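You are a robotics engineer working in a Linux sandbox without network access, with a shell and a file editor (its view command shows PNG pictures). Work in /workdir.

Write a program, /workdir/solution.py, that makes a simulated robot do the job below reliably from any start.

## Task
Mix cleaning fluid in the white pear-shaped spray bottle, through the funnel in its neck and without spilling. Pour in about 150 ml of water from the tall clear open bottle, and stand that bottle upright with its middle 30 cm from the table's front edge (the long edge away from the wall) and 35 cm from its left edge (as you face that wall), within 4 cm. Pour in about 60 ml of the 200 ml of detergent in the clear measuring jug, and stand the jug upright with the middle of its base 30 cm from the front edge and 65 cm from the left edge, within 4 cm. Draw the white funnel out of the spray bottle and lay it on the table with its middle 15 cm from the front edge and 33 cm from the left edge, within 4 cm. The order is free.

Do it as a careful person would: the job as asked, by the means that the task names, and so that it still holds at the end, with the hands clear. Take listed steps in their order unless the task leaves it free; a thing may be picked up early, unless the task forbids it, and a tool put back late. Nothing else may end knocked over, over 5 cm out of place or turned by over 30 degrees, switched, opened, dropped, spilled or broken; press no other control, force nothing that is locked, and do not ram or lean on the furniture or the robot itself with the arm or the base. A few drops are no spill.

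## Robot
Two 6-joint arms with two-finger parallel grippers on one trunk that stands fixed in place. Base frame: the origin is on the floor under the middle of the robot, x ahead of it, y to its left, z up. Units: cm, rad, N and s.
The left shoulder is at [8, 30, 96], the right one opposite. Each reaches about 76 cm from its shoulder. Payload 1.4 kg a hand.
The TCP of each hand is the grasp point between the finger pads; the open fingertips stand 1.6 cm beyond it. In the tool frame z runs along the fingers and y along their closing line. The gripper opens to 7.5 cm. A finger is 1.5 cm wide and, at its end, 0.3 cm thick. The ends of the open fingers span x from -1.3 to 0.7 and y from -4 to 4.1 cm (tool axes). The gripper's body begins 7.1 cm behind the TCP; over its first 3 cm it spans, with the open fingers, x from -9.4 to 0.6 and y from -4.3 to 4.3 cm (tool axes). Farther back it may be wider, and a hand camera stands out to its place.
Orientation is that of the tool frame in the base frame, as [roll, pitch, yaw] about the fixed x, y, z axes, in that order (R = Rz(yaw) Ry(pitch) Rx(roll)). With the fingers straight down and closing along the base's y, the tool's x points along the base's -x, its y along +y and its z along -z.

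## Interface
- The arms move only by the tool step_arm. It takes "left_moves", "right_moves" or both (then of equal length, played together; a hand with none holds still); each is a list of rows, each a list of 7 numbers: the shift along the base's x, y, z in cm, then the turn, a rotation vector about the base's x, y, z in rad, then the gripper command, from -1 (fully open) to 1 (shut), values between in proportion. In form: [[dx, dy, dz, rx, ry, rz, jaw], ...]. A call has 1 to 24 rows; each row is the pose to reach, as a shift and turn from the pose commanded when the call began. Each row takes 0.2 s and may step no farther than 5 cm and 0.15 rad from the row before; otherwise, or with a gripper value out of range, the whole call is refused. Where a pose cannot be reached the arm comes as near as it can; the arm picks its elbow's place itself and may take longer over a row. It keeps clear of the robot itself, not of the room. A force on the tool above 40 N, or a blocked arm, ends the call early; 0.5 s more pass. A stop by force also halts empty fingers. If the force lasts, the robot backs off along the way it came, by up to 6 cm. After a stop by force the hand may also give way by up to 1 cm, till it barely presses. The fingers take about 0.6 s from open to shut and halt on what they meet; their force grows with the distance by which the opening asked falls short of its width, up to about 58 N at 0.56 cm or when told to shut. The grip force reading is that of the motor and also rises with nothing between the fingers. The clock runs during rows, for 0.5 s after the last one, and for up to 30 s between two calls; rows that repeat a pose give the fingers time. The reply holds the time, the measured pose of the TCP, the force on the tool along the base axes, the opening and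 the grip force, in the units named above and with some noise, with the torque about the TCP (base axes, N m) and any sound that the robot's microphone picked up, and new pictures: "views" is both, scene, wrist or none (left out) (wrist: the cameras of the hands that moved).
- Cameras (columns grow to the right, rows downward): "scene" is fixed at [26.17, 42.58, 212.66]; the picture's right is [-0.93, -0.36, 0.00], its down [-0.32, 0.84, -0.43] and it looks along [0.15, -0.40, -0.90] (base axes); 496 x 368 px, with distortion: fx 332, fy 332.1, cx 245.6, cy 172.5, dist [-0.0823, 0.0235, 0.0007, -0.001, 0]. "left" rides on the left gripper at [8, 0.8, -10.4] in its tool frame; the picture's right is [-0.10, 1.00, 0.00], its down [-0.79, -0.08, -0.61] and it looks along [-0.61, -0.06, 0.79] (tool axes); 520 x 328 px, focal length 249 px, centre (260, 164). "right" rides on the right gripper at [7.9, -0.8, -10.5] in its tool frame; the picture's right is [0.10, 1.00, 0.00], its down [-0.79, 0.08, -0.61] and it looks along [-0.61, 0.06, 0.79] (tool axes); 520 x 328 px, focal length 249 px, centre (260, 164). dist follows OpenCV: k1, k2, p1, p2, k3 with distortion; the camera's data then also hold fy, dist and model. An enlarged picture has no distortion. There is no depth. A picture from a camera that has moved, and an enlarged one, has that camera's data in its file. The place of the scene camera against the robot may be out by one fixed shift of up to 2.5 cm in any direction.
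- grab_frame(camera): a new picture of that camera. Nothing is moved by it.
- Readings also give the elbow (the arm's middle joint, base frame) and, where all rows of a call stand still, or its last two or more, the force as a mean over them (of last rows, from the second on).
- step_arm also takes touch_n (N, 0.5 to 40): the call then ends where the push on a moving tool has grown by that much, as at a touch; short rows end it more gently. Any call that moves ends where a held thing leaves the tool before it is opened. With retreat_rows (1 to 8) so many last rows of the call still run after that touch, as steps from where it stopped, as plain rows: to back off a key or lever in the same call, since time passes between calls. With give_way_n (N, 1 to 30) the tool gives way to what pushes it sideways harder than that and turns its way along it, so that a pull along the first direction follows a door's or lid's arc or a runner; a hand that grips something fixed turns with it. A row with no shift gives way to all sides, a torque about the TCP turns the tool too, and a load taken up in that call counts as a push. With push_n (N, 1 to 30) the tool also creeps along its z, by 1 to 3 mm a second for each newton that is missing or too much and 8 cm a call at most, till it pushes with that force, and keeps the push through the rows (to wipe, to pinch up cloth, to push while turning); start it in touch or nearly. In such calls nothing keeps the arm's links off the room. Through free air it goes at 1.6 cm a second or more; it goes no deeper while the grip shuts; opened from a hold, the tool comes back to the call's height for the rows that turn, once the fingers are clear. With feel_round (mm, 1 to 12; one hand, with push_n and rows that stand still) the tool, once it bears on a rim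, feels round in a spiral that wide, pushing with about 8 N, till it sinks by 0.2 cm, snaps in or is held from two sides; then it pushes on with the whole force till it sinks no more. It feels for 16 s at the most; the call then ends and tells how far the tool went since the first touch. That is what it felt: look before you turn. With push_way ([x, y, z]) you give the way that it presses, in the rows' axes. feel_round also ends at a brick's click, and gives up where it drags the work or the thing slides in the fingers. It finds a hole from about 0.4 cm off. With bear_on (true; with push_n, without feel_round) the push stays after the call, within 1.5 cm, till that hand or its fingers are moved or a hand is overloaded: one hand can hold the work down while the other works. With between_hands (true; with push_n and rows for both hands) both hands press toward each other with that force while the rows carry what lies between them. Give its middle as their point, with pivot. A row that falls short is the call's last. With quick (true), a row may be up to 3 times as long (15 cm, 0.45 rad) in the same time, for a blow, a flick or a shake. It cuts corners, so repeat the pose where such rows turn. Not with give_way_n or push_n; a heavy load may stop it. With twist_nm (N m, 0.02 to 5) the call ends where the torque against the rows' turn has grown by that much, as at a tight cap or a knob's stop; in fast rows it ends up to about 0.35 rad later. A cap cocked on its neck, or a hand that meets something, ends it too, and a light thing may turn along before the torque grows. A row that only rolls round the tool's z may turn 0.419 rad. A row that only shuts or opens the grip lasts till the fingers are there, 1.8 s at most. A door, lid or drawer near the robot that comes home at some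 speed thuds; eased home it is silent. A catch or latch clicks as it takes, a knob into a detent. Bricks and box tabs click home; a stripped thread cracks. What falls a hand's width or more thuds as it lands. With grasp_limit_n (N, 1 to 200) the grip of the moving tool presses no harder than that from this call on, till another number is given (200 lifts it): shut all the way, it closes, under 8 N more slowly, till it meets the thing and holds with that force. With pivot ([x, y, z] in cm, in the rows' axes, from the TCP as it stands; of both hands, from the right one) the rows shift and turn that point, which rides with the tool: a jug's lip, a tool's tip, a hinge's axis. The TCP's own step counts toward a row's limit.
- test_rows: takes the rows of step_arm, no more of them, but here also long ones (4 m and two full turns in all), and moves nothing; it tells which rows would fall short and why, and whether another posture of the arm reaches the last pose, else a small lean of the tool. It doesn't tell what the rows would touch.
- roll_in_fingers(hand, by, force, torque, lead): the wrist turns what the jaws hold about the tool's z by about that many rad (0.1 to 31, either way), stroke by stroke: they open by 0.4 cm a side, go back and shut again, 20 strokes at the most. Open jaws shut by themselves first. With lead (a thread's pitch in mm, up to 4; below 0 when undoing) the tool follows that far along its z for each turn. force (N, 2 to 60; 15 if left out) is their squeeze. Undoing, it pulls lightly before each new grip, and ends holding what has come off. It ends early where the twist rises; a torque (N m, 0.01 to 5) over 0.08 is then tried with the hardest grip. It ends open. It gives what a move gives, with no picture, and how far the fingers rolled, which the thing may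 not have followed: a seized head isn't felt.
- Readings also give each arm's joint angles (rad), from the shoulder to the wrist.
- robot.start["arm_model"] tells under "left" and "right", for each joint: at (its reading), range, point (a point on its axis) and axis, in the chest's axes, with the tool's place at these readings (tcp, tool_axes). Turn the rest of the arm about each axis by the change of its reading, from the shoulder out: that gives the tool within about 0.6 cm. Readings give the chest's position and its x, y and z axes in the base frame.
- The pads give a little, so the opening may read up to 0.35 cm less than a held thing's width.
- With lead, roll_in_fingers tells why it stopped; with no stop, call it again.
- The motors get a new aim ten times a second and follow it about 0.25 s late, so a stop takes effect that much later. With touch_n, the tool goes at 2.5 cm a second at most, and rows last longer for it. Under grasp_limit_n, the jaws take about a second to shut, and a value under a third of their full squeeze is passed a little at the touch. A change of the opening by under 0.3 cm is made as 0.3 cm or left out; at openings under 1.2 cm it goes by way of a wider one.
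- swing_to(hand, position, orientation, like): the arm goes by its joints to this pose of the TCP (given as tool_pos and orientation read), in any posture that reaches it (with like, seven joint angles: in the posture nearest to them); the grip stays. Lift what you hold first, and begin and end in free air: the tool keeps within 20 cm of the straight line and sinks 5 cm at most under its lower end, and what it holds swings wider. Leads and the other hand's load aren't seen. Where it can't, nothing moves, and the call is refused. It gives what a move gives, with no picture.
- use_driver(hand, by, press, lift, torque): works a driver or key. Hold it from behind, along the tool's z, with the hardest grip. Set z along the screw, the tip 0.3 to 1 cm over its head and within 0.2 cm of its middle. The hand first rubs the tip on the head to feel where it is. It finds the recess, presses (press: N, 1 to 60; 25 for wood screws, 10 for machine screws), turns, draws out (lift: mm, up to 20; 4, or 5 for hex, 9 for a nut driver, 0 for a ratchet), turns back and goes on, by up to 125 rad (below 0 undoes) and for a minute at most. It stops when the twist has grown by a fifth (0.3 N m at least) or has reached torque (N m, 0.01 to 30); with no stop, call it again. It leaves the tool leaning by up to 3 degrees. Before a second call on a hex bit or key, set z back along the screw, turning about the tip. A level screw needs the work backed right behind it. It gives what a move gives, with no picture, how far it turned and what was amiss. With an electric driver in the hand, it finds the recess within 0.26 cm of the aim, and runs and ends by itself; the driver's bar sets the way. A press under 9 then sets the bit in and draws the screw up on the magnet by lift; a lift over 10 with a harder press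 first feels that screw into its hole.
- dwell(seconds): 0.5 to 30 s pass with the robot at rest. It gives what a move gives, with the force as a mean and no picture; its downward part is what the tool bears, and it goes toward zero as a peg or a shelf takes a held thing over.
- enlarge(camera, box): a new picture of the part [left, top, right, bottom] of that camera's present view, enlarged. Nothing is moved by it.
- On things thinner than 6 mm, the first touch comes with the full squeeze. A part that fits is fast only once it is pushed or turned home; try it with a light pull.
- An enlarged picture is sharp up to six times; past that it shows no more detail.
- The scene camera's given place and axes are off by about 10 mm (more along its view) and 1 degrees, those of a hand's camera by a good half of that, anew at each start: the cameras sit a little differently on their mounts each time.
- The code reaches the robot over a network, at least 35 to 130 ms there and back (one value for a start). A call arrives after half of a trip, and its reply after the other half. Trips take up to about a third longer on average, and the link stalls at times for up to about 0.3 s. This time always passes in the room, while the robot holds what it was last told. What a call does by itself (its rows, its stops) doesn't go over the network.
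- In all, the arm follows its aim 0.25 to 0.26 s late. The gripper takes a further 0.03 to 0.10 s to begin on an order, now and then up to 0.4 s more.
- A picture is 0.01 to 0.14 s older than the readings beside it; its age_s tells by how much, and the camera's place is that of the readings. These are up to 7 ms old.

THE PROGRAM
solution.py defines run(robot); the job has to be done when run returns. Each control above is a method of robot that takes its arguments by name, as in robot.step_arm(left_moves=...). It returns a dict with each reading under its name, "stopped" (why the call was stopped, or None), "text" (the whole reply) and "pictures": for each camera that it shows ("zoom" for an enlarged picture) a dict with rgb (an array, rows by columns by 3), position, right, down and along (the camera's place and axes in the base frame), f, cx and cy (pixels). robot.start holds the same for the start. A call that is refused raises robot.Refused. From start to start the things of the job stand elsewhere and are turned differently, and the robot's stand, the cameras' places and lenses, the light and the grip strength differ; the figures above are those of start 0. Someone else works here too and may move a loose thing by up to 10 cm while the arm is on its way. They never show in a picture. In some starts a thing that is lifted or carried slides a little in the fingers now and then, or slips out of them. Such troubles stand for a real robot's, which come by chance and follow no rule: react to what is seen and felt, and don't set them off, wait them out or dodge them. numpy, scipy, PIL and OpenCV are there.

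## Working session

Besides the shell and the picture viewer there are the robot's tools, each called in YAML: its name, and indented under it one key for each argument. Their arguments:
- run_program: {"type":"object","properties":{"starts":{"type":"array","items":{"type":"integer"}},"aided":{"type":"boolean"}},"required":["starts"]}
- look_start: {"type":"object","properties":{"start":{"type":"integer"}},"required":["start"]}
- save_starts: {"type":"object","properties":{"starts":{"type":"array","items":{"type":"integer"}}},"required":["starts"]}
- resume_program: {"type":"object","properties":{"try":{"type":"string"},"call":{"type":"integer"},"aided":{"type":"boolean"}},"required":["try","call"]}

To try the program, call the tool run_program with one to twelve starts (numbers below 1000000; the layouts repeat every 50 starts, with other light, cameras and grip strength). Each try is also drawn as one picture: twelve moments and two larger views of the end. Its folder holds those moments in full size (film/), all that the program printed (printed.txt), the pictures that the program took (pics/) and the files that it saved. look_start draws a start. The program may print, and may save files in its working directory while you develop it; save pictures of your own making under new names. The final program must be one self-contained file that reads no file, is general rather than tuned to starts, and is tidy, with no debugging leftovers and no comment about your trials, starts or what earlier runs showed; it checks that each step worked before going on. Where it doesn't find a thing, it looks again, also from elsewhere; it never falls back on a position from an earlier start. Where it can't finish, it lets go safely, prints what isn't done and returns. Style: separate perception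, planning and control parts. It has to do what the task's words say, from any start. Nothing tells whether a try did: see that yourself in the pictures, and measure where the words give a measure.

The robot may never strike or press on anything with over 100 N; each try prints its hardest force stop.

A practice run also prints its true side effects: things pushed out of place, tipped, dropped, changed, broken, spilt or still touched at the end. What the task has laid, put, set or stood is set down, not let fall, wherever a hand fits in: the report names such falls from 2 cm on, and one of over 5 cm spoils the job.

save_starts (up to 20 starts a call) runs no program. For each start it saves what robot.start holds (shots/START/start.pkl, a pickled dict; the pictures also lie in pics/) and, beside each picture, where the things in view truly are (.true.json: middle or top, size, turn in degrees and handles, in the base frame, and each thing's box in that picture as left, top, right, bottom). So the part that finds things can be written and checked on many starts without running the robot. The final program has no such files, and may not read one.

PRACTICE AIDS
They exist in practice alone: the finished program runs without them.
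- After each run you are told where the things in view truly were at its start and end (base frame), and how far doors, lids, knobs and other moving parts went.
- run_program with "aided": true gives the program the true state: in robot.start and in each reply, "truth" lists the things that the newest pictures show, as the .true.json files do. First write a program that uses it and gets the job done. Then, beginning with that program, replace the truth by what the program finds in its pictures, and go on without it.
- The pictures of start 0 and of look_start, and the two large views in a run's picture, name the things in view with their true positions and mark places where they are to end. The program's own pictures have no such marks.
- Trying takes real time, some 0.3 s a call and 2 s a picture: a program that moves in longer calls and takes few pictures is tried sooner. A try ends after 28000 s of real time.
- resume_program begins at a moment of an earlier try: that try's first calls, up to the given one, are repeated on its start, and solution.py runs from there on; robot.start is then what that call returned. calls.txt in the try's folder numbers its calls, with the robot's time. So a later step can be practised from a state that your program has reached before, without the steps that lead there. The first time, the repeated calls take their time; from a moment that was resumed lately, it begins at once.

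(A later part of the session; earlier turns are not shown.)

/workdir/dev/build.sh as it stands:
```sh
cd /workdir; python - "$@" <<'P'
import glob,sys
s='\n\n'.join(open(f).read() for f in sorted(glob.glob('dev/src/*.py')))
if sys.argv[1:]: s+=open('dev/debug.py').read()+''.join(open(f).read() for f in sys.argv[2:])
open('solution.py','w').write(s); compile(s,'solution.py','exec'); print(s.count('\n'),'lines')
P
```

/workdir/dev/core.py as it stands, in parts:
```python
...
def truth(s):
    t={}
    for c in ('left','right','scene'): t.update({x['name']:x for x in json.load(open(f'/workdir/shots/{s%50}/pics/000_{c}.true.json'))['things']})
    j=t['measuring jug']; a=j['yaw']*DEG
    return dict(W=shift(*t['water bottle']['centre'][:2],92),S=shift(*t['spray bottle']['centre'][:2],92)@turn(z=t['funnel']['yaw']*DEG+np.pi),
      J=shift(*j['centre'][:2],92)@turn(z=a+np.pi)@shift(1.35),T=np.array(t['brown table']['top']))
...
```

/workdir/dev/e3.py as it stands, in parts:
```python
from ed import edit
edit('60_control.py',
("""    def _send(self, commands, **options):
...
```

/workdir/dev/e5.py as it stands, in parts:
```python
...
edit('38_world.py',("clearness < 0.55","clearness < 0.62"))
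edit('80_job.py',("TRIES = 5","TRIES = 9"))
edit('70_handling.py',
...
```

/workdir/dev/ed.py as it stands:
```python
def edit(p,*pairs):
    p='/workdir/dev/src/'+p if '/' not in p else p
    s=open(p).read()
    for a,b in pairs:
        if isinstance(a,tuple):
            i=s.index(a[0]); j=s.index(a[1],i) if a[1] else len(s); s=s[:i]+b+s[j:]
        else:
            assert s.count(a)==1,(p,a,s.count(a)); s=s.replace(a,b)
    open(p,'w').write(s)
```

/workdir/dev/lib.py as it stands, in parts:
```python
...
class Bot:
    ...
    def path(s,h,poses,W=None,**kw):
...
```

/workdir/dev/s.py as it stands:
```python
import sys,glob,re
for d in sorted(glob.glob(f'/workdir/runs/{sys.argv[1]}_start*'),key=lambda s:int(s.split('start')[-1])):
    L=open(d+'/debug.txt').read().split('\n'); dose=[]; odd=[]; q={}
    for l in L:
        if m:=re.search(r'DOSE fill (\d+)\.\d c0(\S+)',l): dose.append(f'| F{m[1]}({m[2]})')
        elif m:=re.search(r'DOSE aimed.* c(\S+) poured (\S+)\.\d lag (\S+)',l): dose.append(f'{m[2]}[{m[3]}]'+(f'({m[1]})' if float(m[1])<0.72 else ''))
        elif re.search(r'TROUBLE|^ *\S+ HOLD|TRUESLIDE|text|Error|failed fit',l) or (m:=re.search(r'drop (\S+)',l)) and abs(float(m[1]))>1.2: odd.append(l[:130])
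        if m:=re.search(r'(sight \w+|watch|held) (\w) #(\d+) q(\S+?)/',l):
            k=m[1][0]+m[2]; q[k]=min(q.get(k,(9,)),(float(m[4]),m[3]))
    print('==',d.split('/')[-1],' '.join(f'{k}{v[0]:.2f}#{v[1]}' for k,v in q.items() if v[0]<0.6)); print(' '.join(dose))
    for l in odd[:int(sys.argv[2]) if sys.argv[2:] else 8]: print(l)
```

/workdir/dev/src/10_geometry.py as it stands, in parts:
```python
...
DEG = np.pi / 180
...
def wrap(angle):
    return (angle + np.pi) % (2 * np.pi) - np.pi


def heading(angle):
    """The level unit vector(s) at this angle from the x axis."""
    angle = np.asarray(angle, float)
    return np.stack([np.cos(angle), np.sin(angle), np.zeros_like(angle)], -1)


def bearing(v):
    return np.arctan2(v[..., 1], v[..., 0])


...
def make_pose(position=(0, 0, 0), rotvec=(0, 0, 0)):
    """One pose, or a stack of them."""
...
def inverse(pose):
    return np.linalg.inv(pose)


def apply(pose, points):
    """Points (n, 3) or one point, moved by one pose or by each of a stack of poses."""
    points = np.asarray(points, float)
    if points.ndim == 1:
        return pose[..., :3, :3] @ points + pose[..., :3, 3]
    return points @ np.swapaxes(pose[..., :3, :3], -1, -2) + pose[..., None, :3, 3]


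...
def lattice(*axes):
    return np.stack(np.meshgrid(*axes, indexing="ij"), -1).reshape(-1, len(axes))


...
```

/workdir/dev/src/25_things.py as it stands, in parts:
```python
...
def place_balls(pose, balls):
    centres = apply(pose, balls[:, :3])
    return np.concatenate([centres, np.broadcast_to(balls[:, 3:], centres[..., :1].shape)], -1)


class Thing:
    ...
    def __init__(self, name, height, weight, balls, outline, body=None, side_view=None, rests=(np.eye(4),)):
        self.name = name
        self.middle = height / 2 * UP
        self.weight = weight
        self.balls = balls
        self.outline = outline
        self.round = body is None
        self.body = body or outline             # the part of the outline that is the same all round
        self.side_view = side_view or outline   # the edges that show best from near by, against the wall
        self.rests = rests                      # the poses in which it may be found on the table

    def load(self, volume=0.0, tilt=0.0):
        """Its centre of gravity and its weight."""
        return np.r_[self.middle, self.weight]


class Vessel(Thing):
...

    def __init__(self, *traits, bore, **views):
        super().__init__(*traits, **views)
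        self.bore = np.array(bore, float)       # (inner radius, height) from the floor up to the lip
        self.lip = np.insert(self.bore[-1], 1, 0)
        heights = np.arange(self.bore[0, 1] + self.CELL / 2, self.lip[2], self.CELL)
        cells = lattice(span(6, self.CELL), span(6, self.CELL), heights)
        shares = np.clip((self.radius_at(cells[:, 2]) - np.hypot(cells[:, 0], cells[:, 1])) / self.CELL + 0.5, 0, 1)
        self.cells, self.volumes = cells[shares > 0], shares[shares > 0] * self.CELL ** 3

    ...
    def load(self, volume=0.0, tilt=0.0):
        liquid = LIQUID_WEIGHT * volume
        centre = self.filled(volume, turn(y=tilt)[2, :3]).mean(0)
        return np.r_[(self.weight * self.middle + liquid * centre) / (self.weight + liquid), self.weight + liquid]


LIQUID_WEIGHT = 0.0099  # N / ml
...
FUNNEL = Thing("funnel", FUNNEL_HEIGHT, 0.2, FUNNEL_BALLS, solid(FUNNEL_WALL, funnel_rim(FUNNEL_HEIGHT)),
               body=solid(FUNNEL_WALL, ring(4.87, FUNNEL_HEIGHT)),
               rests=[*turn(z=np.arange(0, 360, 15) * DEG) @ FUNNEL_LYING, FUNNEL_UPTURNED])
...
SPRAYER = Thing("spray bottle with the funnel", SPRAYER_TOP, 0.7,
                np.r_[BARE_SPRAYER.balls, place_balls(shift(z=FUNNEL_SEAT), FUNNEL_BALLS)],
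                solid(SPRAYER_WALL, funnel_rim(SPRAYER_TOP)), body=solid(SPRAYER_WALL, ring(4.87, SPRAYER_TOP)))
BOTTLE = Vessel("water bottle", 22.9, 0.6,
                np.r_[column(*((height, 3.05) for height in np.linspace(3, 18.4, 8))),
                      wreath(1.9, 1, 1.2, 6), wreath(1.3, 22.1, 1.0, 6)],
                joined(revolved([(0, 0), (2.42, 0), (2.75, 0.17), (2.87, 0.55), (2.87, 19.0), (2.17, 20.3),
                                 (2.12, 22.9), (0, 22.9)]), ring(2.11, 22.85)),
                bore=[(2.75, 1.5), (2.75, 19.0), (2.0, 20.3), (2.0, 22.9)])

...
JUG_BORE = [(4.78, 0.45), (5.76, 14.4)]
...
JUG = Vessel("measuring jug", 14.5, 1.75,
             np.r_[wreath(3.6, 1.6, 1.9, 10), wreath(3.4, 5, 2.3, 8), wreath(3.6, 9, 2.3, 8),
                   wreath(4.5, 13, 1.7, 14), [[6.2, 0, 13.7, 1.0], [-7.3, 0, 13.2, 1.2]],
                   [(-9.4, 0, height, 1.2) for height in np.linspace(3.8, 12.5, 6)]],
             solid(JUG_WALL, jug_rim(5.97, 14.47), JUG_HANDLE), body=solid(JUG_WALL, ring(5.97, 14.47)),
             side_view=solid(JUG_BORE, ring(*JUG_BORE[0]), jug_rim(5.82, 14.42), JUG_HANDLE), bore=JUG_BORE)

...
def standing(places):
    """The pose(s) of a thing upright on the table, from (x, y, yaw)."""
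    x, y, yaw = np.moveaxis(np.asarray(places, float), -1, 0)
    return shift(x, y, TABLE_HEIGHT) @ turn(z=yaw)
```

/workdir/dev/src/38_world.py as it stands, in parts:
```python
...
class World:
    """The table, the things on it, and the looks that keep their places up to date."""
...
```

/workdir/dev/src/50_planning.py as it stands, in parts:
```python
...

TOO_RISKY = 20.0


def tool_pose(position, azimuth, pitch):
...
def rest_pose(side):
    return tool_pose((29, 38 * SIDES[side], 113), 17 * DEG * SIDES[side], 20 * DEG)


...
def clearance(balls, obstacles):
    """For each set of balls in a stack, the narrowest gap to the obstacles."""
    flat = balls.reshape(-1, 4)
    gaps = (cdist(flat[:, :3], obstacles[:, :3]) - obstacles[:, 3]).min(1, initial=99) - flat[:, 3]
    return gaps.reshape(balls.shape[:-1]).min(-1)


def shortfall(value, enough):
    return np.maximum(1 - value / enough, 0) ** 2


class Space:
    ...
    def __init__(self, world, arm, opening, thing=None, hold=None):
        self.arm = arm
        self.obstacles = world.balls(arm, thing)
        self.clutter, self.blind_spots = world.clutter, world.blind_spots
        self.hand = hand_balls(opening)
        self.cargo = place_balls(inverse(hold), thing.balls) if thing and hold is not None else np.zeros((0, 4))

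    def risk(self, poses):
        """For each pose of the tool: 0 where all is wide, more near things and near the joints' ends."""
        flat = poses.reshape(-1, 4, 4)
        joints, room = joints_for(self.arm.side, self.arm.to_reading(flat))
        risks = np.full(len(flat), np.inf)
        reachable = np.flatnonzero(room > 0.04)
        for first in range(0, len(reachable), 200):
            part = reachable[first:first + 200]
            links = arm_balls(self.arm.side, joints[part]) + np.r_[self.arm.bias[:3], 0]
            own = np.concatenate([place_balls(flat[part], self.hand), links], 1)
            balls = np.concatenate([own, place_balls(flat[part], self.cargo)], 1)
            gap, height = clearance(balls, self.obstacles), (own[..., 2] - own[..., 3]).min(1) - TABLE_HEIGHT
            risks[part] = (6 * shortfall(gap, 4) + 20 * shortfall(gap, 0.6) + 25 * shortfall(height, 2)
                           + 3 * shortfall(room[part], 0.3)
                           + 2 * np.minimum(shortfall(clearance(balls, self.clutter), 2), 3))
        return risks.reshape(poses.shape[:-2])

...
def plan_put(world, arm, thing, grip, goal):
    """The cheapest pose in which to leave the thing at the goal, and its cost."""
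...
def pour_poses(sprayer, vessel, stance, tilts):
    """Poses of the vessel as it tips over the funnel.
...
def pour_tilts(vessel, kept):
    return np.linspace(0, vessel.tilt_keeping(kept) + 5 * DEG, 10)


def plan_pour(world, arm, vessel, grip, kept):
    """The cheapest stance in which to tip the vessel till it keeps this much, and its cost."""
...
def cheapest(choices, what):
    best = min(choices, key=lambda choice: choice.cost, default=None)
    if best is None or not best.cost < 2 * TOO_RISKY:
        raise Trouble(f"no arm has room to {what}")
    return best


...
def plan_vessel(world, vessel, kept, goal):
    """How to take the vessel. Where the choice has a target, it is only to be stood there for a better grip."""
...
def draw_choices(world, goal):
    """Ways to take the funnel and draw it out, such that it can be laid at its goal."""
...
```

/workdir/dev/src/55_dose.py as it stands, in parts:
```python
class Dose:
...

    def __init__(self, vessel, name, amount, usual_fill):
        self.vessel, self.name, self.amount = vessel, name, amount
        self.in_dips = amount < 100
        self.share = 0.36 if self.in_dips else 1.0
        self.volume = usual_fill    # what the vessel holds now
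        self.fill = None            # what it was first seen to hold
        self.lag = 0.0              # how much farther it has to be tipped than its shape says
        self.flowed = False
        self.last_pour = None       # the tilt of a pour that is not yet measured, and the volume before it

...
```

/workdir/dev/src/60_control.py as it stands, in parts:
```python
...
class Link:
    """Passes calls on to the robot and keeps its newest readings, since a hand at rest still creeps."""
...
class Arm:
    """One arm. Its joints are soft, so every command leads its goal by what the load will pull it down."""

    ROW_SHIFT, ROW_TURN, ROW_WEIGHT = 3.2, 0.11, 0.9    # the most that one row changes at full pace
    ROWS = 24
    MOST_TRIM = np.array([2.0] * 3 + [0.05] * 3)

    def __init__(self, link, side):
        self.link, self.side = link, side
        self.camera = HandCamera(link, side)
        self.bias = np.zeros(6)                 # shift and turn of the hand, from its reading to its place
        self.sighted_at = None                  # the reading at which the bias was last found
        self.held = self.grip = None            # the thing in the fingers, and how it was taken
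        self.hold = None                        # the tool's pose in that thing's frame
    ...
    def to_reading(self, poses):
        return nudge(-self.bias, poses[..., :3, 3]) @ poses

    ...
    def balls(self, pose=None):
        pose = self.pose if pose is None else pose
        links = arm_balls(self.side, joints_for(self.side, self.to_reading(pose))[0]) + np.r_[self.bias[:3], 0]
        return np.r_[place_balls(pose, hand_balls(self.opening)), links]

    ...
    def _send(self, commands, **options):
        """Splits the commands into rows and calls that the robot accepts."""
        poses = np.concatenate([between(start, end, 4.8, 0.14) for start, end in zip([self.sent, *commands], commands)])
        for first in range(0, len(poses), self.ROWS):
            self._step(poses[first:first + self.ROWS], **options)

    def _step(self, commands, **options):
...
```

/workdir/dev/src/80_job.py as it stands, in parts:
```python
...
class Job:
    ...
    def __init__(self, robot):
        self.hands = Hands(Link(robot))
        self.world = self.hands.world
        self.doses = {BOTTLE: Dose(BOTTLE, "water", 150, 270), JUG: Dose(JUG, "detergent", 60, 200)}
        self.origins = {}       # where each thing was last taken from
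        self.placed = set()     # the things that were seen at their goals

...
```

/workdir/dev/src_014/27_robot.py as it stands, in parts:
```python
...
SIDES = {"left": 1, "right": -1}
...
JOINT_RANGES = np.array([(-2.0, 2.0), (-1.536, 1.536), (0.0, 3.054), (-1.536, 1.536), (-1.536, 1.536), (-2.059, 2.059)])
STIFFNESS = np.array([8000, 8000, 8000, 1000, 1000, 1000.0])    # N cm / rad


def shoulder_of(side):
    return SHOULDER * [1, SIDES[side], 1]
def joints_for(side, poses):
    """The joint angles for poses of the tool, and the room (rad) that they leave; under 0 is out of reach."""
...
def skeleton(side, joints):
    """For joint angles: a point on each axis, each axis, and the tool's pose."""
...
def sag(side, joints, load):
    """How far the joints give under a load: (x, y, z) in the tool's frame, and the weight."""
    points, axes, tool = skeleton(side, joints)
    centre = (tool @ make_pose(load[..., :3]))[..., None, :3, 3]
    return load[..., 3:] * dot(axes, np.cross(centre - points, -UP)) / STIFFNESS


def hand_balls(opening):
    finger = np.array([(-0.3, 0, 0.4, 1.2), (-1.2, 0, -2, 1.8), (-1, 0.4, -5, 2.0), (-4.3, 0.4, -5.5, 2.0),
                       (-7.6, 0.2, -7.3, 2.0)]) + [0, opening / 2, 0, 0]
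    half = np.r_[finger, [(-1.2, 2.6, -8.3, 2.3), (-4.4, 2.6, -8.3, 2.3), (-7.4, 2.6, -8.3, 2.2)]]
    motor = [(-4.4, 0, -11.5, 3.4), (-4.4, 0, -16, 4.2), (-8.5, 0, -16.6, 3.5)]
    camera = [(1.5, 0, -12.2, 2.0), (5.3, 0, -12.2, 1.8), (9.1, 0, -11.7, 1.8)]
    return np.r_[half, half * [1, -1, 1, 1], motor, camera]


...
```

```bash
cd /workdir/dev; cat > e6.py <<'E'
from ed import edit
edit('27_robot.py',
('''def hand_balls(opening):''','''def droop(side, joints, load):
    """How far that takes the tool from where it is told to be."""
    told, sunk = (skeleton(side, each)[2][..., :3, 3] for each in (joints, joints + sag(side, joints, load)))
    return np.linalg.norm(sunk - told, axis=-1)


def hand_balls(opening):'''),
('''# N cm / rad
''','''# N cm / rad
SINKING = np.array([0, 1, 1, 1, 0, 0]) / 115                    # turns of the joints that lower the tool by 1 cm
EASY_DROOP = 3.5    # with friction on top, more than this may bring the tool 5 cm off, which counts as blocked
'''))
edit('60_control.py',
('''    ROWS = 24
''','''    ROWS = 23
'''),
('''            self._step(poses[first:first + self.ROWS], **options)
''','''            part = poses[first:first + self.ROWS]
            self._step([*part, *self._slack(part[-1])], **options)

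    def _slack(self, command):
        """Under a heavy load, a last row takes back the part of the lead that friction would hold anyway."""
        joints, _ = joints_for(self.side, command)
        excess = min(droop(self.side, joints, self.load) - EASY_DROOP, 1.5)
        return [skeleton(self.side, joints + excess * SINKING)[2]] if excess > 0 else []
'''))
edit('25_things.py',
('''    def __init__(self, *traits, bore, **views):
        super().__init__(*traits, **views)
''','''    def __init__(self, *traits, bore, usual_fill, **views):
        super().__init__(*traits, **views)
        self.usual_fill = usual_fill
        self.usual_load = np.r_[self.middle, self.weight + LIQUID_WEIGHT * usual_fill]
'''),
('''        self.weight = weight
''','''        self.weight = weight
        self.usual_load = np.r_[self.middle, weight]
'''),
('''        return np.r_[self.middle, self.weight]
''','''        return self.usual_load
'''),
('(2.0, 22.9)])','(2.0, 22.9)], usual_fill=270)'),
('JUG_HANDLE), bore=JUG_BORE)','JUG_HANDLE),\n             bore=JUG_BORE, usual_fill=200)'))
edit('55_dose.py',('amount, usual_fill):','amount):'),
('''        self.volume = usual_fill    # what the vessel holds now
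        self.fill = None            # what it was first seen to hold
        self.lag = 0.0              # how much farther it has to be tipped than its shape says
        self.flowed = False
        self.last_pour = None       # the''','''        self.volume = vessel.usual_fill     # what the vessel holds now
        self.fill = None                    # what it was first seen to hold
        self.lag = 0.0                      # how much farther it has to be tipped than its shape says
        self.flowed = False
        self.last_pour = None               # the'''),('0.36 if','0.39 if'))
edit('80_job.py',('150, 270)','150)'),('60, 200)','60)'))
edit('50_planning.py',
('''        self.cargo = place_balls(inverse(hold), thing.balls) if thing and hold is not None else np.zeros((0, 4))
''','''        self.cargo, self.load = np.zeros((0, 4)), np.zeros(4)
        if thing and hold is not None:
            self.cargo = place_balls(inverse(hold), thing.balls)
            self.load = place_balls(inverse(hold), thing.usual_load[None])[0]
'''),
('''more near things and near the joints' ends."""''','''more near things and where the arm is strained."""'''),
('''            risks[part] = (6 *''','''            strain = np.maximum(droop(self.arm.side, joints[part], self.load) - EASY_DROOP - 0.4, 0)
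            risks[part] = (6 *'''),
('''+ 3 * shortfall(room[part], 0.3)
''','''+ 3 * shortfall(room[part], 0.3) + STRAIN * strain ** 2
'''),('TOO_RISKY = 20.0\n','TOO_RISKY = 20.0\nSTRAIN = 3\n'))
E
python e6.py
cat > t_plan.py <<'E'
import sys,time; sys.path.insert(0,'/workdir/dev')
import core
from core import *
class Fake:
    def __init__(s,st): s.start=pickle.load(open(f'/workdir/shots/{st}/start.pkl','rb'))
def setpose(a,T):
    a.link.readings[a.side+'_tool_pos']=T[:3,3]; a.link.readings[a.side+'_orientation']=Rotation.from_matrix(T[:3,:3]).as_euler('xyz'); a.goal=a.sent=T
def mk(s,noise=0):
    f=Link(Fake(s%50)); arms=[Arm(f,h) for h in SIDES]; w=World(f,arms); tr=truth(s); rng=np.random.default_rng(s)
    for a in arms: setpose(a,rest_pose(a.side)); a.bias=noise*rng.normal(0,1,6)*[.7,.7,.6,3.5*DEG,3.5*DEG,.7*DEG]
    w.table=standing([*(tr['T'][:2]+[-40.5,60]),0]); w.places={SPRAYER:tr['S'],JUG:tr['J'],BOTTLE:tr['W']}
    if s>=100:
        t=[SPRAYER,JUG,BOTTLE][rng.integers(3)]
        for _ in range(50):
            p=make_pose(heading(rng.uniform(0,6.3))*rng.uniform(6,10))@w.places[t]
            if clearance(place_balls(p,t.balls)[None],w.balls(t,*arms))[0]>1 and p[0,3]>w.table[0,3]+8: w.places[t]=p; w.note=t.name[0]+str((p[:2,3]).round()); break
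    w.clutter=place_balls(w.table,np.c_[lattice([30,32.5,35],[-84,-87,-90],[2]),[2.5]*9]); return w,arms
az=lambda p:bearing(p[:3,2])/DEG
def dr(c,v,poses): return droop(c.arm.side,joints_for(c.arm.side,c.arm.to_reading(poses@c.grip.way[-1]))[0],place_balls(inverse(c.grip.way[-1]),v.usual_load[None])[0]).max()
def one(s):
    w,arms=mk(s,s>=50); G={BOTTLE:apply(w.table,(30,-35,0)),JUG:apply(w.table,(30,-65,0)),FUNNEL:apply(w.table,(15,-33,0))}; t0=time.time(); o='%2d '%s+getattr(w,'note',''); R={}
    try:
        for v,kept in((BOTTLE,120),(JUG,140)):
            for k in range(4):
                c=plan_vessel(w,v,kept,G[v])
                if c.target is None: break
                o+=' | turn %s %.1f d%.1f'%(c.arm.side[0],c.cost,dr(c,v,c.place)); w.places[v]=c.target; R['turn']=dr(c,v,c.place)
            d,cp=plan_pour(w,c.arm,v,c.grip,kept); p,cq=plan_put(w,c.arm,v,c.grip,G[v]); n=v.name[0]
            R[n+'take']=dr(c,v,c.place); R[n+'pour']=dr(c,v,pour_poses(w.places[SPRAYER],v,d,pour_tilts(v,v.usual_fill))); R[n+'cost']=c.cost
            o+=' | %s %s %.1f d%.1f pour%d %.1f d%.1f put %.1f'%(n,c.arm.side[0],c.cost-cp-cq,R[n+'take'],np.round(wrap(d)/DEG)[0],cp,R[n+'pour'],cq); w.places[v]=p
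        c=cheapest(draw_choices(w,G[FUNNEL]),'funnel'); p,cq=plan_put(w,c.arm,FUNNEL,c.grip,G[FUNNEL]); R['fcost']=c.cost
        o+=' | F %s %.1f put %.1f'%(c.arm.side[0],c.cost-cq,cq)
    except (Trouble,ValueError) as e: o+=' !! '+str(e)
    R['time']=time.time()-t0
    return o,R
if __name__=='__main__':
    from multiprocessing import Pool
    if 'STRAIN' in os.environ: core.STRAIN=float(os.environ['STRAIN'])
    res=Pool(os.cpu_count()).map(one,[s for s in range(int(sys.argv[1]),int(sys.argv[2])) if s%50<40])
    for o,R in res:
        if '!!' in o or os.environ.get('ALL'): print(o)
    for k in sorted({k for _,R in res for k in R}): x=[R[k] for _,R in res if k in R]; print(k,len(x),np.percentile(x,[0,50,80,90,100]))
E
nproc; export OMP_NUM_THREADS=1 OPENBLAS_NUM_THREADS=1; STRAIN=0 python t_plan.py 50 90; STRAIN=3 python t_plan.py 50 90
```

```text
2
fcost 40 [0.43 0.9  1.68 1.81 3.47]
mcost 40 [0.72 1.99 2.81 3.1  4.01]
mpour 40 [3.25 3.87 4.13 4.17 4.43]
mtake 40 [1.65 3.31 3.79 3.91 4.95]
time 40 [1.08 1.69 2.67 3.03 3.66]
turn 19 [1.7  2.12 2.65 3.07 3.16]
wcost 40 [1.36 2.22 2.57 2.82 5.19]
wpour 40 [2.53 3.52 3.81 3.85 4.25]
wtake 40 [2.84 3.5  3.62 3.67 3.73]
fcost 40 [0.43 0.9  1.68 1.81 3.47]
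mcost 40 [0.72 1.68 2.73 3.02 4.02]
mpour 40 [3.25 3.86 4.04 4.14 4.31]
mtake 40 [1.65 3.31 3.74 3.89 4.13]
time 40 [1.1  2.39 3.07 3.29 4.04]
turn 22 [1.65 2.14 2.58 2.69 3.16]
wcost 40 [1.36 2.22 2.57 2.84 5.19]
wpour 40 [2.53 3.52 3.81 3.85 4.25]
wtake 40 [2.84 3.5  3.62 3.67 3.73]
```

```bash
cd /workdir/dev; python - <<'E'
from ed import edit
edit('50_planning.py',('STRAIN = 3\n',''),('STRAIN * strain','3 * strain'))
E
bash build.sh dev
```

```text
2191 lines
```

run_program:
  starts: [13,17,18,19,20,21,22,23]
  aided: true

```text
start 13: the program ran to its end; ended at 321 s after 255 calls; force stops 0; side effects: none; picture: runs/028_start13/film.png
truly, at the start (base frame, cm): water bottle middle [52.7, 8.6, 103.4], turned -132.0 degrees; spray bottle middle [55.0, -4.0, 100.2], turned -90.0 degrees; brown table top [74.5, -15.0, 92.0], turned -90.0 degrees; measuring jug middle [56.0, -26.4, 99.2], turned 98.0 degrees; funnel middle [55.0, -3.1, 109.4], turned -90.0 degrees; spray head middle [65.3, -42.0, 93.5], turned to -0.0 degrees (shut 0.0, open 360.0)
truly, at the end (base frame, cm): water bottle middle [64.3, 10.1, 103.4], turned -137.0 degrees; spray bottle middle [55.1, -4.3, 100.2], turned -89.0 degrees; brown table top [74.5, -15.0, 92.0], turned -90.0 degrees; measuring jug middle [63.7, -17.9, 99.2], turned 146.0 degrees; funnel middle [49.5, 12.0, 94.2], turned -30.0 degrees; spray head middle [65.3, -42.0, 93.5], turned to -0.0 degrees (shut 0.0, open 360.0); spray head collar middle [68.1, -39.6, 93.8], turned 130.0 degrees; spray nozzle middle [67.7, -46.2, 93.0], turned to 90.0 degrees (shut 0.0, open 180.0); spray head trigger middle [69.6, -43.3, 93.4], turned to -0.0 degrees (shut 0.0, open 20.0)
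truly, parts that move: spray head turns from 0 (shut) to 360 (open) degrees: -0 at the start, -0 to -0 on the way, -0 at the end; spray head trigger turns from 0 (shut) to 20 (open) degrees: -0 at the start, -0 to -0 on the way, -0 at the end; spray nozzle turns from 0 (shut) to 180 (open) degrees: 90 at the start, 90 to 90 on the way, 90 at the end; dip tube turns from 0 (shut) to 60 (open) degrees: -0 at the start, -0 to -0 on the way, 0 at the end; dip tube turns from 0 (shut) to 60 (open) degrees: -0 at the start, -0 to -0 on the way, -0 at the end; dip tube turns from 0 (shut) to 60 (open) degrees: 0 at the start, 0 to 0 on the way, 0 at the end; dip tube turns from 0 (shut) to 60 (open) degrees: -0.6 at the start, -0.6 to -0.6 on the way, -0.6 at the end; dip tube turns from 0 (shut) to 60 (open) degrees: -0.4 at the start, -0.4 to -0.4 on the way, -0.4 at the end
Poured about 142 ml of water.
Poured about 57 ml of detergent.
All done.

start 17: the program ran to its end; ended at 314 s after 272 calls; force stops 0; side effects: none; picture: runs/028_start17/film.png
truly, at the start (base frame, cm): water bottle middle [53.1, 23.5, 103.4], turned 20.0 degrees; spray bottle middle [49.9, -2.1, 100.2], turned -96.0 degrees; brown table top [69.5, -15.0, 92.0], turned -90.0 degrees; measuring jug middle [36.8, -23.0, 99.2], turned -69.0 degrees; funnel middle [50.0, -1.2, 109.4], turned -96.0 degrees; spray head middle [60.3, -42.0, 93.5], turned to -0.0 degrees (shut 0.0, open 360.0); spray head collar middle [63.1, -39.6, 93.8], turned 130.0 degrees; spray head trigger middle [64.6, -43.3, 93.4], turned to -0.0 degrees (shut 0.0, open 20.0)
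truly, at the end (base frame, cm): water bottle middle [59.4, 9.4, 103.4], turned -10.0 degrees; spray bottle middle [49.6, -2.5, 100.2], turned -98.0 degrees; brown table top [69.5, -15.0, 92.0], turned -90.0 degrees; measuring jug middle [60.4, -21.8, 99.2], turned -76.0 degrees; funnel middle [44.5, 11.5, 94.2], turned -30.0 degrees; spray head middle [60.3, -42.0, 93.5], turned to -0.0 degrees (shut 0.0, open 360.0); spray head collar middle [63.1, -39.6, 93.8], turned 130.0 degrees; spray head trigger middle [64.6, -43.3, 93.4], turned to -0.0 degrees (shut 0.0, open 20.0)
truly, parts that move: spray head turns from 0 (shut) to 360 (open) degrees: -0 at the start, -0 to -0 on the way, -0 at the end; spray head trigger turns from 0 (shut) to 20 (open) degrees: -0 at the start, -0 to -0 on the way, -0 at the end; spray nozzle turns from 0 (shut) to 180 (open) degrees: 90 at the start, 90 to 90 on the way, 90 at the end
Poured about 151 ml of water.
Poured about 60 ml of detergent.
All done.

start 18: the program ran to its end; ended at 332 s after 268 calls; force stops 0; side effects: none; picture: runs/028_start18/film.png
truly, at the start (base frame, cm): water bottle middle [58.3, 17.9, 103.4], turned 113.0 degrees; spray bottle middle [55.0, -4.0, 100.2], turned -90.0 degrees; brown table top [74.5, -15.0, 92.0], turned -90.0 degrees; measuring jug middle [41.1, -19.0, 99.2], turned 90.0 degrees; funnel middle [55.0, -3.1, 109.4], turned -90.0 degrees; spray head middle [65.3, -42.0, 93.5], turned to -0.0 degrees (shut 0.0, open 360.0); spray nozzle middle [67.7, -46.2, 93.0], turned to 90.0 degrees (shut 0.0, open 180.0)
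truly, at the end (base frame, cm): water bottle middle [64.2, 9.3, 103.4], turned 98.0 degrees; spray bottle middle [55.2, -3.9, 100.2], turned -94.0 degrees; brown table top [74.5, -15.0, 92.0], turned -90.0 degrees; measuring jug middle [62.6, -19.1, 99.2], turned 133.0 degrees; funnel middle [49.6, 10.3, 94.5], turned -94.0 degrees; spray head middle [65.3, -42.0, 93.5], turned to -0.0 degrees (shut 0.0, open 360.0); spray head collar middle [68.1, -39.6, 93.8], turned 130.0 degrees; spray nozzle middle [67.7, -46.2, 93.0], turned to 90.0 degrees (shut 0.0, open 180.0)
truly, parts that move: spray head turns from 0 (shut) to 360 (open) degrees: -0 at the start, -0 to -0 on the way, -0 at the end; spray nozzle turns from 0 (shut) to 180 (open) degrees: 90 at the start, 90 to 90 on the way, 90 at the end; spray head trigger turns from 0 (shut) to 20 (open) degrees: -0 at the start, -0 to -0 on the way, -0 at the end; dip tube turns from 0 (shut) to 60 (open) degrees: -0 at the start, -0 to -0 on the way, -0 at the end; dip tube turns from 0 (shut) to 60 (open) degrees: -0.4 at the start, -0.4 to -0.4 on the way, -0.4 at the end; dip tube turns from 0 (shut) to 60 (open) degrees: -0.6 at the start, -0.6 to -0.6 on the way, -0.6 at the end; dip tube turns from 0 (shut) to 60 (open) degrees: -0 at the start, -0 to -0 on the way, -0 at the end; dip tube turns from 0 (shut) to 60 (open) degrees: -0.6 at the start, -0.6 to -0.6 on the way, -0.6 at the end
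Poured about 141 ml of water.
Poured about 58 ml of detergent.
All done.

start 19: the program ran to its end; ended at 456 s after 370 calls; force stops 0; side effects: none; picture: runs/028_start19/film.png
truly, at the start (base frame, cm): water bottle middle [55.0, 14.0, 103.4], turned -90.0 degrees; spray bottle middle [55.0, -0.5, 100.2], turned -91.0 degrees; brown table top [74.5, -15.0, 92.0], turned -90.0 degrees; measuring jug middle [43.1, -21.3, 99.2], turned -83.0 degrees; funnel middle [55.0, 0.4, 109.4], turned -91.0 degrees; spray head middle [65.3, -42.0, 93.5], turned to -0.0 degrees (shut 0.0, open 360.0)
truly, at the end (base frame, cm): water bottle middle [65.0, 9.2, 103.4], turned -121.0 degrees; spray bottle middle [55.1, -0.7, 100.2], turned -96.0 degrees; brown table top [74.5, -15.0, 92.0], turned -90.0 degrees; measuring jug middle [65.3, -21.5, 99.2], turned -74.0 degrees; funnel middle [49.7, 10.8, 94.2], turned -42.0 degrees; spray head middle [65.3, -42.0, 93.5], turned to -0.0 degrees (shut 0.0, open 360.0); spray head collar middle [68.1, -39.6, 93.8], turned 130.0 degrees
truly, parts that move: spray head turns from 0 (shut) to 360 (open) degrees: -0 at the start, -0 to -0 on the way, -0 at the end; spray nozzle turns from 0 (shut) to 180 (open) degrees: 90 at the start, 90 to 90 on the way, 90 at the end; spray head trigger turns from 0 (shut) to 20 (open) degrees: -0 at the start, -0 to -0 on the way, -0 at the end; dip tube turns from 0 (shut) to 60 (open) degrees: 0 at the start, 0 to 0 on the way, 0 at the end
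Trying again, as the water bottle slid in the fingers.
Trying again, as the left arm does not reach that far.
Poured about 159 ml of water.
Poured about 62 ml of detergent.
All done.

start 20: the program ran to its end; ended at 379 s after 346 calls; force stops 0; side effects: none; picture: runs/028_start20/film.png
truly, at the start (base frame, cm): water bottle middle [46.1, 24.7, 103.4], turned -46.0 degrees; spray bottle middle [50.0, -2.5, 100.2], turned -180.0 degrees; brown table top [69.5, -15.0, 92.0], turned -90.0 degrees; measuring jug middle [57.0, -28.8, 99.2], turned 177.0 degrees; funnel middle [50.9, -2.5, 109.4], turned -179.0 degrees; spray head middle [60.3, -42.0, 93.5], turned to -0.0 degrees (shut 0.0, open 360.0); spray head collar middle [63.1, -39.6, 93.8], turned 130.0 degrees
truly, at the end (base frame, cm): water bottle middle [59.3, 9.4, 103.4], turned -66.0 degrees; spray bottle middle [50.0, -2.4, 100.2], turned 179.0 degrees; brown table top [69.5, -15.0, 92.0], turned -90.0 degrees; measuring jug middle [60.1, -21.7, 99.2], turned -71.0 degrees; funnel middle [44.2, 12.7, 94.1], turned 122.0 degrees; spray head middle [60.3, -42.0, 93.5], turned to -0.0 degrees (shut 0.0, open 360.0); spray head collar middle [63.1, -39.6, 93.8], turned 130.0 degrees; spray head trigger middle [64.6, -43.3, 93.4], turned to -0.0 degrees (shut 0.0, open 20.0)
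truly, parts that move: spray head turns from 0 (shut) to 360 (open) degrees: -0 at the start, -0 to -0 on the way, -0 at the end; spray nozzle turns from 0 (shut) to 180 (open) degrees: 90 at the start, 90 to 90 on the way, 90 at the end; spray head trigger turns from 0 (shut) to 20 (open) degrees: -0 at the start, -0 to -0 on the way, -0 at the end; dip tube turns from 0 (shut) to 60 (open) degrees: -0.4 at the start, -0.5 to -0.2 on the way, -0.5 at the end; dip tube turns from 0 (shut) to 60 (open) degrees: -0 at the start, -0 to -0 on the way, -0 at the end; dip tube turns from 0 (shut) to 60 (open) degrees: -0.5 at the start, -0.5 to -0.5 on the way, -0.5 at the end; dip tube turns from 0 (shut) to 60 (open) degrees: -0 at the start, -0 to -0 on the way, -0 at the end; dip tube turns from 0 (shut) to 60 (open) degrees: -0.5 at the start, -0.5 to -0.5 on the way, -0.5 at the end
Trying again, as the spray bottle with the funnel is not where it was.
Trying again, as the spray bottle with the funnel is not where it was.
Poured about 143 ml of water.
Poured about 57 ml of detergent.
All done.

start 21: the program ran to its end; ended at 411 s after 354 calls; force stops 0; side effects: none; picture: runs/028_start21/film.png
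truly, at the start (base frame, cm): water bottle middle [55.9, 24.3, 103.4], turned -2.0 degrees; spray bottle middle [56.7, -2.9, 100.2], turned 97.0 degrees; brown table top [74.5, -15.0, 92.0], turned -90.0 degrees; measuring jug middle [46.0, -26.7, 99.2], turned -179.0 degrees; funnel middle [56.8, -3.8, 109.4], turned 97.0 degrees; spray head middle [65.3, -42.0, 93.5], turned to -0.0 degrees (shut 0.0, open 360.0); spray nozzle middle [67.7, -46.2, 93.0], turned to 90.0 degrees (shut 0.0, open 180.0); spray head collar middle [68.1, -39.6, 93.8], turned 130.0 degrees
truly, at the end (base frame, cm): water bottle middle [64.9, 9.7, 103.4], turned -42.0 degrees; spray bottle middle [57.5, -2.9, 100.2], turned 103.0 degrees; brown table top [74.5, -15.0, 92.0], turned -90.0 degrees; measuring jug middle [64.1, -23.0, 99.2], turned -119.0 degrees; funnel middle [49.4, 12.6, 94.1], turned 124.0 degrees; spray head middle [65.3, -42.0, 93.5], turned to -0.0 degrees (shut 0.0, open 360.0); spray head collar middle [68.1, -39.6, 93.8], turned 130.0 degrees; spray nozzle middle [67.7, -46.2, 93.0], turned to 90.0 degrees (shut 0.0, open 180.0); spray head trigger middle [69.6, -43.3, 93.4], turned to -0.0 degrees (shut 0.0, open 20.0)
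truly, parts that move: spray head turns from 0 (shut) to 360 (open) degrees: -0 at the start, -0 to -0 on the way, -0 at the end; spray nozzle turns from 0 (shut) to 180 (open) degrees: 90 at the start, 90 to 90 on the way, 90 at the end; spray head trigger turns from 0 (shut) to 20 (open) degrees: -0 at the start, -0 to -0 on the way, -0 at the end; dip tube turns from 0 (shut) to 60 (open) degrees: -0 at the start, -0 to -0 on the way, -0 at the end; dip tube turns from 0 (shut) to 60 (open) degrees: -0.4 at the start, -0.4 to -0.4 on the way, -0.4 at the end; dip tube turns from 0 (shut) to 60 (open) degrees: -0.6 at the start, -0.6 to -0.6 on the way, -0.6 at the end; dip tube turns from 0 (shut) to 60 (open) degrees: 0 at the start, 0 to 0 on the way, 0 at the end; dip tube turns from 0 (shut) to 60 (open) degrees: 0 at the start, 0 to 0 on the way, 0 at the end
Trying again, as there is no free way for the right arm.
Trying again, as there is no free way for the right arm.
Trying again, as the right arm stopped: stopped in row 9 (right hand): the arm was blocked; the commanded pose is now the measured one.
Poured about 153 ml of water.
Poured about 63 ml of detergent.
All done.

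start 22: the program ran to its end; ended at 529 s after 452 calls; force stops 0; side effects: none; picture: runs/028_start22/film.png
truly, at the start (base frame, cm): water bottle middle [55.5, 16.1, 103.4], turned 104.0 degrees; spray bottle middle [55.0, -9.0, 100.2], turned -90.0 degrees; brown table top [74.5, -20.0, 92.0], turned -90.0 degrees; measuring jug middle [50.0, -35.6, 99.2], turned 172.0 degrees; funnel middle [55.0, -8.1, 109.4], turned -90.0 degrees; spray head middle [65.3, -47.0, 93.5], turned to -0.0 degrees (shut 0.0, open 360.0)
truly, at the end (base frame, cm): water bottle middle [64.9, 4.2, 103.4], turned 87.0 degrees; spray bottle middle [54.7, -11.6, 100.2], turned -94.0 degrees; brown table top [74.5, -20.0, 92.0], turned -90.0 degrees; measuring jug middle [64.6, -27.0, 99.2], turned -75.0 degrees; funnel middle [49.8, 7.7, 94.2], turned 56.0 degrees; spray head middle [65.3, -47.0, 93.5], turned to -0.0 degrees (shut 0.0, open 360.0); spray head collar middle [68.1, -44.6, 93.8], turned 130.0 degrees
truly, parts that move: spray head turns from 0 (shut) to 360 (open) degrees: -0 at the start, -0 to -0 on the way, -0 at the end; spray head trigger turns from 0 (shut) to 20 (open) degrees: -0 at the start, -0 to -0 on the way, -0 at the end; spray nozzle turns from 0 (shut) to 180 (open) degrees: 90 at the start, 90 to 90 on the way, 90 at the end; dip tube turns from 0 (shut) to 60 (open) degrees: 0 at the start, 0 to 0 on the way, -0 at the end; dip tube turns from 0 (shut) to 60 (open) degrees: -0.4 at the start, -0.4 to -0.4 on the way, -0.4 at the end; dip tube turns from 0 (shut) to 60 (open) degrees: -0 at the start, -0 to -0 on the way, -0 at the end
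Trying again, as the level in the water bottle does not show.
Trying again, as the level in the water bottle does not show.
Poured about 153 ml of water.
Poured about 59 ml of detergent.
All done.

start 23: the program ran to its end; ended at 334 s after 303 calls; force stops 0; side effects: none; picture: runs/028_start23/film.png
truly, at the start (base frame, cm): water bottle middle [53.7, 17.1, 103.4], turned -113.0 degrees; spray bottle middle [55.0, -4.0, 100.2], turned -90.0 degrees; brown table top [74.5, -15.0, 92.0], turned -90.0 degrees; measuring jug middle [48.5, -28.0, 99.2], turned -9.0 degrees; funnel middle [55.0, -3.1, 109.4], turned -90.0 degrees; spray head middle [65.3, -42.0, 93.5], turned to -0.0 degrees (shut 0.0, open 360.0)
truly, at the end (base frame, cm): water bottle middle [64.2, 9.9, 103.4], turned -129.0 degrees; spray bottle middle [55.4, -4.6, 100.2], turned -105.0 degrees; brown table top [74.5, -15.0, 92.0], turned -90.0 degrees; measuring jug middle [64.8, -21.1, 99.2], turned -75.0 degrees; funnel middle [49.1, 11.3, 94.1], turned -36.0 degrees; spray head middle [65.3, -42.0, 93.5], turned to -0.0 degrees (shut 0.0, open 360.0); spray head collar middle [68.1, -39.6, 93.8], turned 130.0 degrees
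truly, parts that move: spray head turns from 0 (shut) to 360 (open) degrees: -0 at the start, -0 to -0 on the way, -0 at the end; spray nozzle turns from 0 (shut) to 180 (open) degrees: 90 at the start, 90 to 90 on the way, 90 at the end; spray head trigger turns from 0 (shut) to 20 (open) degrees: -0 at the start, -0 to -0 on the way, -0 at the end; dip tube turns from 0 (shut) to 60 (open) degrees: -0.4 at the start, -0.4 to -0.4 on the way, -0.4 at the end; dip tube turns from 0 (shut) to 60 (open) degrees: -0 at the start, -0 to -0 on the way, -0 at the end; dip tube turns from 0 (shut) to 60 (open) degrees: 0 at the start, 0 to 0 on the way, 0 at the end; dip tube turns from 0 (shut) to 60 (open) degrees: -0.6 at the start, -0.6 to -0.6 on the way, -0.6 at the end; dip tube turns from 0 (shut) to 60 (open) degrees: -0 at the start, -0 to -0 on the way, -0 at the end
Poured about 153 ml of water.
Poured about 57 ml of detergent.
All done.
```

```bash
cd /workdir; python dev/s.py 028
```

```text
== 028_start13 
| F267(.91) 34[0.4] 103[0.4] 142[-0.1] | F203(.98) 19[-1.0] 41[-1.9] 47[-1.0] 57[-0.9]
== 028_start17 
| F262(.87) 29[0.5] 115[0.2] 151[-0.1] | F199(.98) 8[0.6] 29[0.2] 42[0.6] 53[1.0] 59[0.9]
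== 028_start18 
| F262(.83) 28[0.5] 107[-0.0] 141[-0.3] | F201(.96) 14[-1.1] 32[-1.0] 49[-0.8] 58[-0.4]
== 028_start19 wW0.48#5
| F261(.92) 18[0.8] 101[0.2] 137[-0.1] 138[0.3] 158[-0.1] | F209(.98) 3[1.0] 21[0.9] 37[1.4] 62[-0.2]
 52.6 HOLD [ 0.  -1.7 -0.4] [0. 0. 0.] tilt 43.8/45 err [ 1.6  1.3 -1. ]
 52.6 TROUBLE the water bottle slid in the fingers
410.2 TROUBLE the left arm does not reach that far
== 028_start20 wW0.58#23 sJ0.53#25
| F270(.92) 25[0.7] 95[0.6] 143[0.6] | F205(.98) 8[0.4] 26[0.8] 50[-0.1] 55[0.1] 57[0.4]
312.1 TROUBLE the spray bottle with the funnel is not where it was
328.8 TROUBLE the spray bottle with the funnel is not where it was
== 028_start21 sJ0.51#24
| F264(.90) 35[0.4] 113[0.1] 152[-0.4] | F207(.97) | F156(.96) 62[-2.0]
151.8 TROUBLE there is no free way for the right arm
151.8 TROUBLE there is no free way for the right arm
165.4 TROUBLE there is no free way for the right arm
165.4 TROUBLE there is no free way for the right arm
241.0   text: ['stopped in row 9 (right hand): the arm was blocked; the commanded pose is now the measured one']
241.8 TROUBLE the right arm stopped: stopped in row 9 (right hand): the arm was blocked; the commanded pose is now the measured on
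248.9   TRUESLIDE J [ 0.2 -2.3  0.3] 0.96 0.96 tilt 1.5/5 err [ 0.   0.1 -0.8]
302.0   TRUESLIDE J [-0.3  2.3 -0.2] 0.96 0.96 tilt 44.4/50 err [-1.3  1.   0.7]
== 028_start22 sJ0.51#22
| F208(.96) 15[-0.5] 39[-1.1] 51[-1.0] 58[-0.7] | F260(.82) 7[1.3] 65[1.1] 131[0.7] 153[0.5]
 49.8 TROUBLE the level in the water bottle does not show
 53.3 TROUBLE the level in the water bottle does not show
 56.8 TROUBLE the level in the water bottle does not show
 56.8 TROUBLE the level in the water bottle does not show
120.2 TROUBLE the level in the water bottle does not show
123.7 TROUBLE the level in the water bottle does not show
127.3 TROUBLE the level in the water bottle does not show
127.3 TROUBLE the level in the water bottle does not show
== 028_start23 wW0.55#6 sJ0.49#29
| F259(.87) 31[0.3] 94[0.3] 153[-0.3] | F194(.97) 16[-0.8] 32[-0.4] 49[-0.1] 57[0.0]
```

```bash
cd /workdir/runs; awk '$1+0>125 && $1+0<330' 028_start21/debug.txt | cut -c1-170 | grep -v sprang
```

```text
133.9 watch W #19 q0.72/0.77/0.72 in tool [-0.2 -0.3 -0. ] [-0.  -0.3  0.1] tilt 46.2/47 err [0.7 0.5 0.1]
142.4 GAUGE W #20 112.1 c0.89 expected 123
147.0 watch W #22 q0.67/0.76/0.76 in tool [-0.  -0.   0.1] [ 0.  -0.1 -0.1] tilt 44.2/45 err [0.6 0.3 0.1]
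147.0 DOSE aimed 85.6 tilt 85.3/86 err [0.5 0.4 0.1] left 112.1 c0.89 poured 152.6 lag -0.4
151.8 TROUBLE there is no free way for the right arm
151.8 TROUBLE there is no free way for the right arm
159.2 let go left [ 55.7  22.8 103.9] az-9 pitch10 miss [-0.1 -0.   0.3] [-0.2 -0.2  0.1] trim [-0. -0.  0.] [ 0. -0.  0.] [92.0, 115.0]
165.4 plan handle the water bottle left cost 0.0 [ 55.8  22.7 103.7] az-9 pitch11
165.4 TROUBLE there is no free way for the right arm
165.4 TROUBLE there is no free way for the right arm
165.4 plan handle the measuring jug right cost 33.4 [ 49.5 -22.6 105.2] az-24 pitch35
173.6 sight right J #23 q0.61/0.61/0.36 surprise 2.46 bias [ 0.5 -1.9 -1.9] [-0.3  3.4 -2.2]
177.4 sight right J #24 q0.51/0.51/0.41 surprise 0.32 bias [ 0.4 -2.  -2. ] [ 0.8  4.  -2.2]
184.0 shut right J 0.75 [ 49.5 -22.9 104.9] az-25 pitch35 off [-0.1 -0.2 -0.3] [-0.8  0.6 -0. ]
186.8 drop -0.3 foot believed 96.0 true [95.0, 110.8] #25
196.5 let go right [ 55.6 -26.  105.8] az10 pitch32 miss [0.5 0.2 1.1] [-0.  -2.6  0.4] trim [-0.  0. -0.] [ 0.  0. -0.] [91.6, 107.4]
199.5   scene: J q0.92 [ 22.49 -73.13] yaw 31 MOVED [-0.   1.9  0. ] [ 0.   0.  -4.4] #26
199.5 plan handle the measuring jug right cost 3.5 [ 47.7 -34.9 100.7] az-58 pitch19
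203.8 sight right J #27 q0.78/0.78/0.52 surprise 1.79 bias [ 0.1 -2.  -1.1] [-1.3  1.1 -2. ]
207.2 sight right J #28 q0.80/0.80/0.33 surprise 0.75 bias [ 0.5 -1.5 -1.5] [-0.9  1.1 -2.4]
209.2 sight right J #29 q0.75/0.75/0.76 surprise 0.29 bias [ 0.3 -1.5 -1.5] [-1.   1.5 -1.7]
215.9 shut right J 0.96 [ 47.8 -34.8 100.7] az-59 pitch20 off [ 0.1 -0.1  0. ] [ 0.  -0.8 -0.3]
218.7 drop 0.2 foot believed 94.7 true [93.9, 109.3] #30
224.4 stance [112. -12.] eye [ 14. -10. 114.]
232.8 sight left S #31 q0.67/0.75/0.66 surprise 0.70 bias [-1.1 -1.5  0.5] [1.3 0.2 0. ]
232.8 watch J #32 q0.71/0.72/0.08 in tool [0.8 1.5 1.3] [-6.6  0.9  0.3] tilt 44.8/43 err [-0.7 -0.5  1.5]
232.8 GAUGE J #32 207.9 c0.97 expected 200
232.8 DOSE fill 207.9 c0.97
236.8   lead 4.9 [-1.7 -0.6  4.5] [ 3.3 -7.4 -0.1] [ 0.46  0.29  1.1   0.08 -0.52 -1.05] trim [ 0.  0. -0.] [0. 0. 0.]
238.1   lead 4.9 [-1.7 -0.7  4.5] [ 3.6 -7.3 -0.1] [ 0.47  0.27  1.1   0.06 -0.53 -1.06] trim [-0.8 -0.3  1.3] [ 0.4 -1.5 -0.3]
241.0   text: ['stopped in row 9 (right hand): the arm was blocked; the commanded pose is now the measured one']
241.0 STAY lead [-2.3 -0.9  6. ] [  5.  -10.8  -0. ] joints [0.522, 0.279, 0.0, 1.131, 0.014, 2.143, -1.26] cmd [ 0.53  0.24  1.1  -0.14 -0.57 -1.28] [0.3, -0.4, -1.4] [-
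241.8 TROUBLE the right arm stopped: stopped in row 9 (right hand): the arm was blocked; the commanded pose is now the measured one
248.9   TRUESLIDE J [ 0.2 -2.3  0.3] 0.96 0.96 tilt 1.5/5 err [ 0.   0.1 -0.8]
256.0   scene: S q0.91 [ 22.71 -47.41] yaw -82 MOVED [0.7 0.2 0. ] [ 0.   0.  -0.2] #33
264.4 let go right [ 56.1 -39.4 101.2] az0 pitch18 miss [ 0.1 -0.1  0.8] [-0.5 -1.3  0.1] trim [-0.2 -0.1 -1.1] [-0.   1.8  0.1] [91.6, 107.4]
271.1   scene: J q0.90 [ 22.77 -71.73] yaw 94 MOVED [0.3 1.4 0. ] [0.  0.  4.8] #34
271.1 plan handle the measuring jug right cost 2.7 [ 56.9 -38.  100.7] az4 pitch19
274.6 sight right J #35 q0.71/0.71/0.01 surprise 2.15 bias [ 0.3 -1.  -1.9] [3.8 6.  0.4]
278.2 sight right J #36 q0.74/0.74/0.55 surprise 0.45 bias [ 0.3 -1.  -2.4] [ 5.   7.2 -0.1]
281.9 sight right J #37 q0.75/0.75/0.55 surprise 0.37 bias [ 0.3 -0.7 -2.5] [ 5.2  8.  -0. ]
287.7 shut right J 0.96 [ 57.  -37.9 100.7] az5 pitch20 off [ 0.1 -0.  -0. ] [ 0.2 -0.6 -0.2]
290.7 drop -0.0 foot believed 95.1 true [94.5, 109.5] #38
294.1 stance [104. -12.] eye [ 19.  -5. 109.]
302.0   TRUESLIDE J [-0.3  2.3 -0.2] 0.96 0.96 tilt 44.4/50 err [-1.3  1.   0.7]
302.0 sight left S #39 q0.78/0.79/0.74 surprise 0.76 bias [-1.1 -1.5 -0.2] [ 1.5 -1.4 -0.7]
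302.0 watch J #40 q0.80/0.80/0.30 in tool [ 0.4 -0.2  0.9] [-0.4  0.3 -5.9] tilt 44.4/50 err [-1.3  1.   0.7]
302.0 GAUGE J #40 156.6 c0.96 expected 208
302.0 DOSE fill 156.6 c0.96
311.9 watch J #42 q0.83/0.84/0.84 in tool [-0.2  0.1 -0.1] [-0.6 -0.4 -0.4] tilt 45.7/46 err [-0.5 -0.4 -0. ]
311.9 GAUGE J #42 145.4 c0.98 expected 151
311.9 DOSE aimed 70.9 tilt 85.3/86 err [0.5 0.4 0.1] left 145.4 c0.98 poured 62.5 lag -2.0
316.7   TRUESLIDE J [ 0.4 -2.4  0.4] 0.96 0.96 tilt 0.4/2 err [ 0.6 -0.1 -0.4]
```

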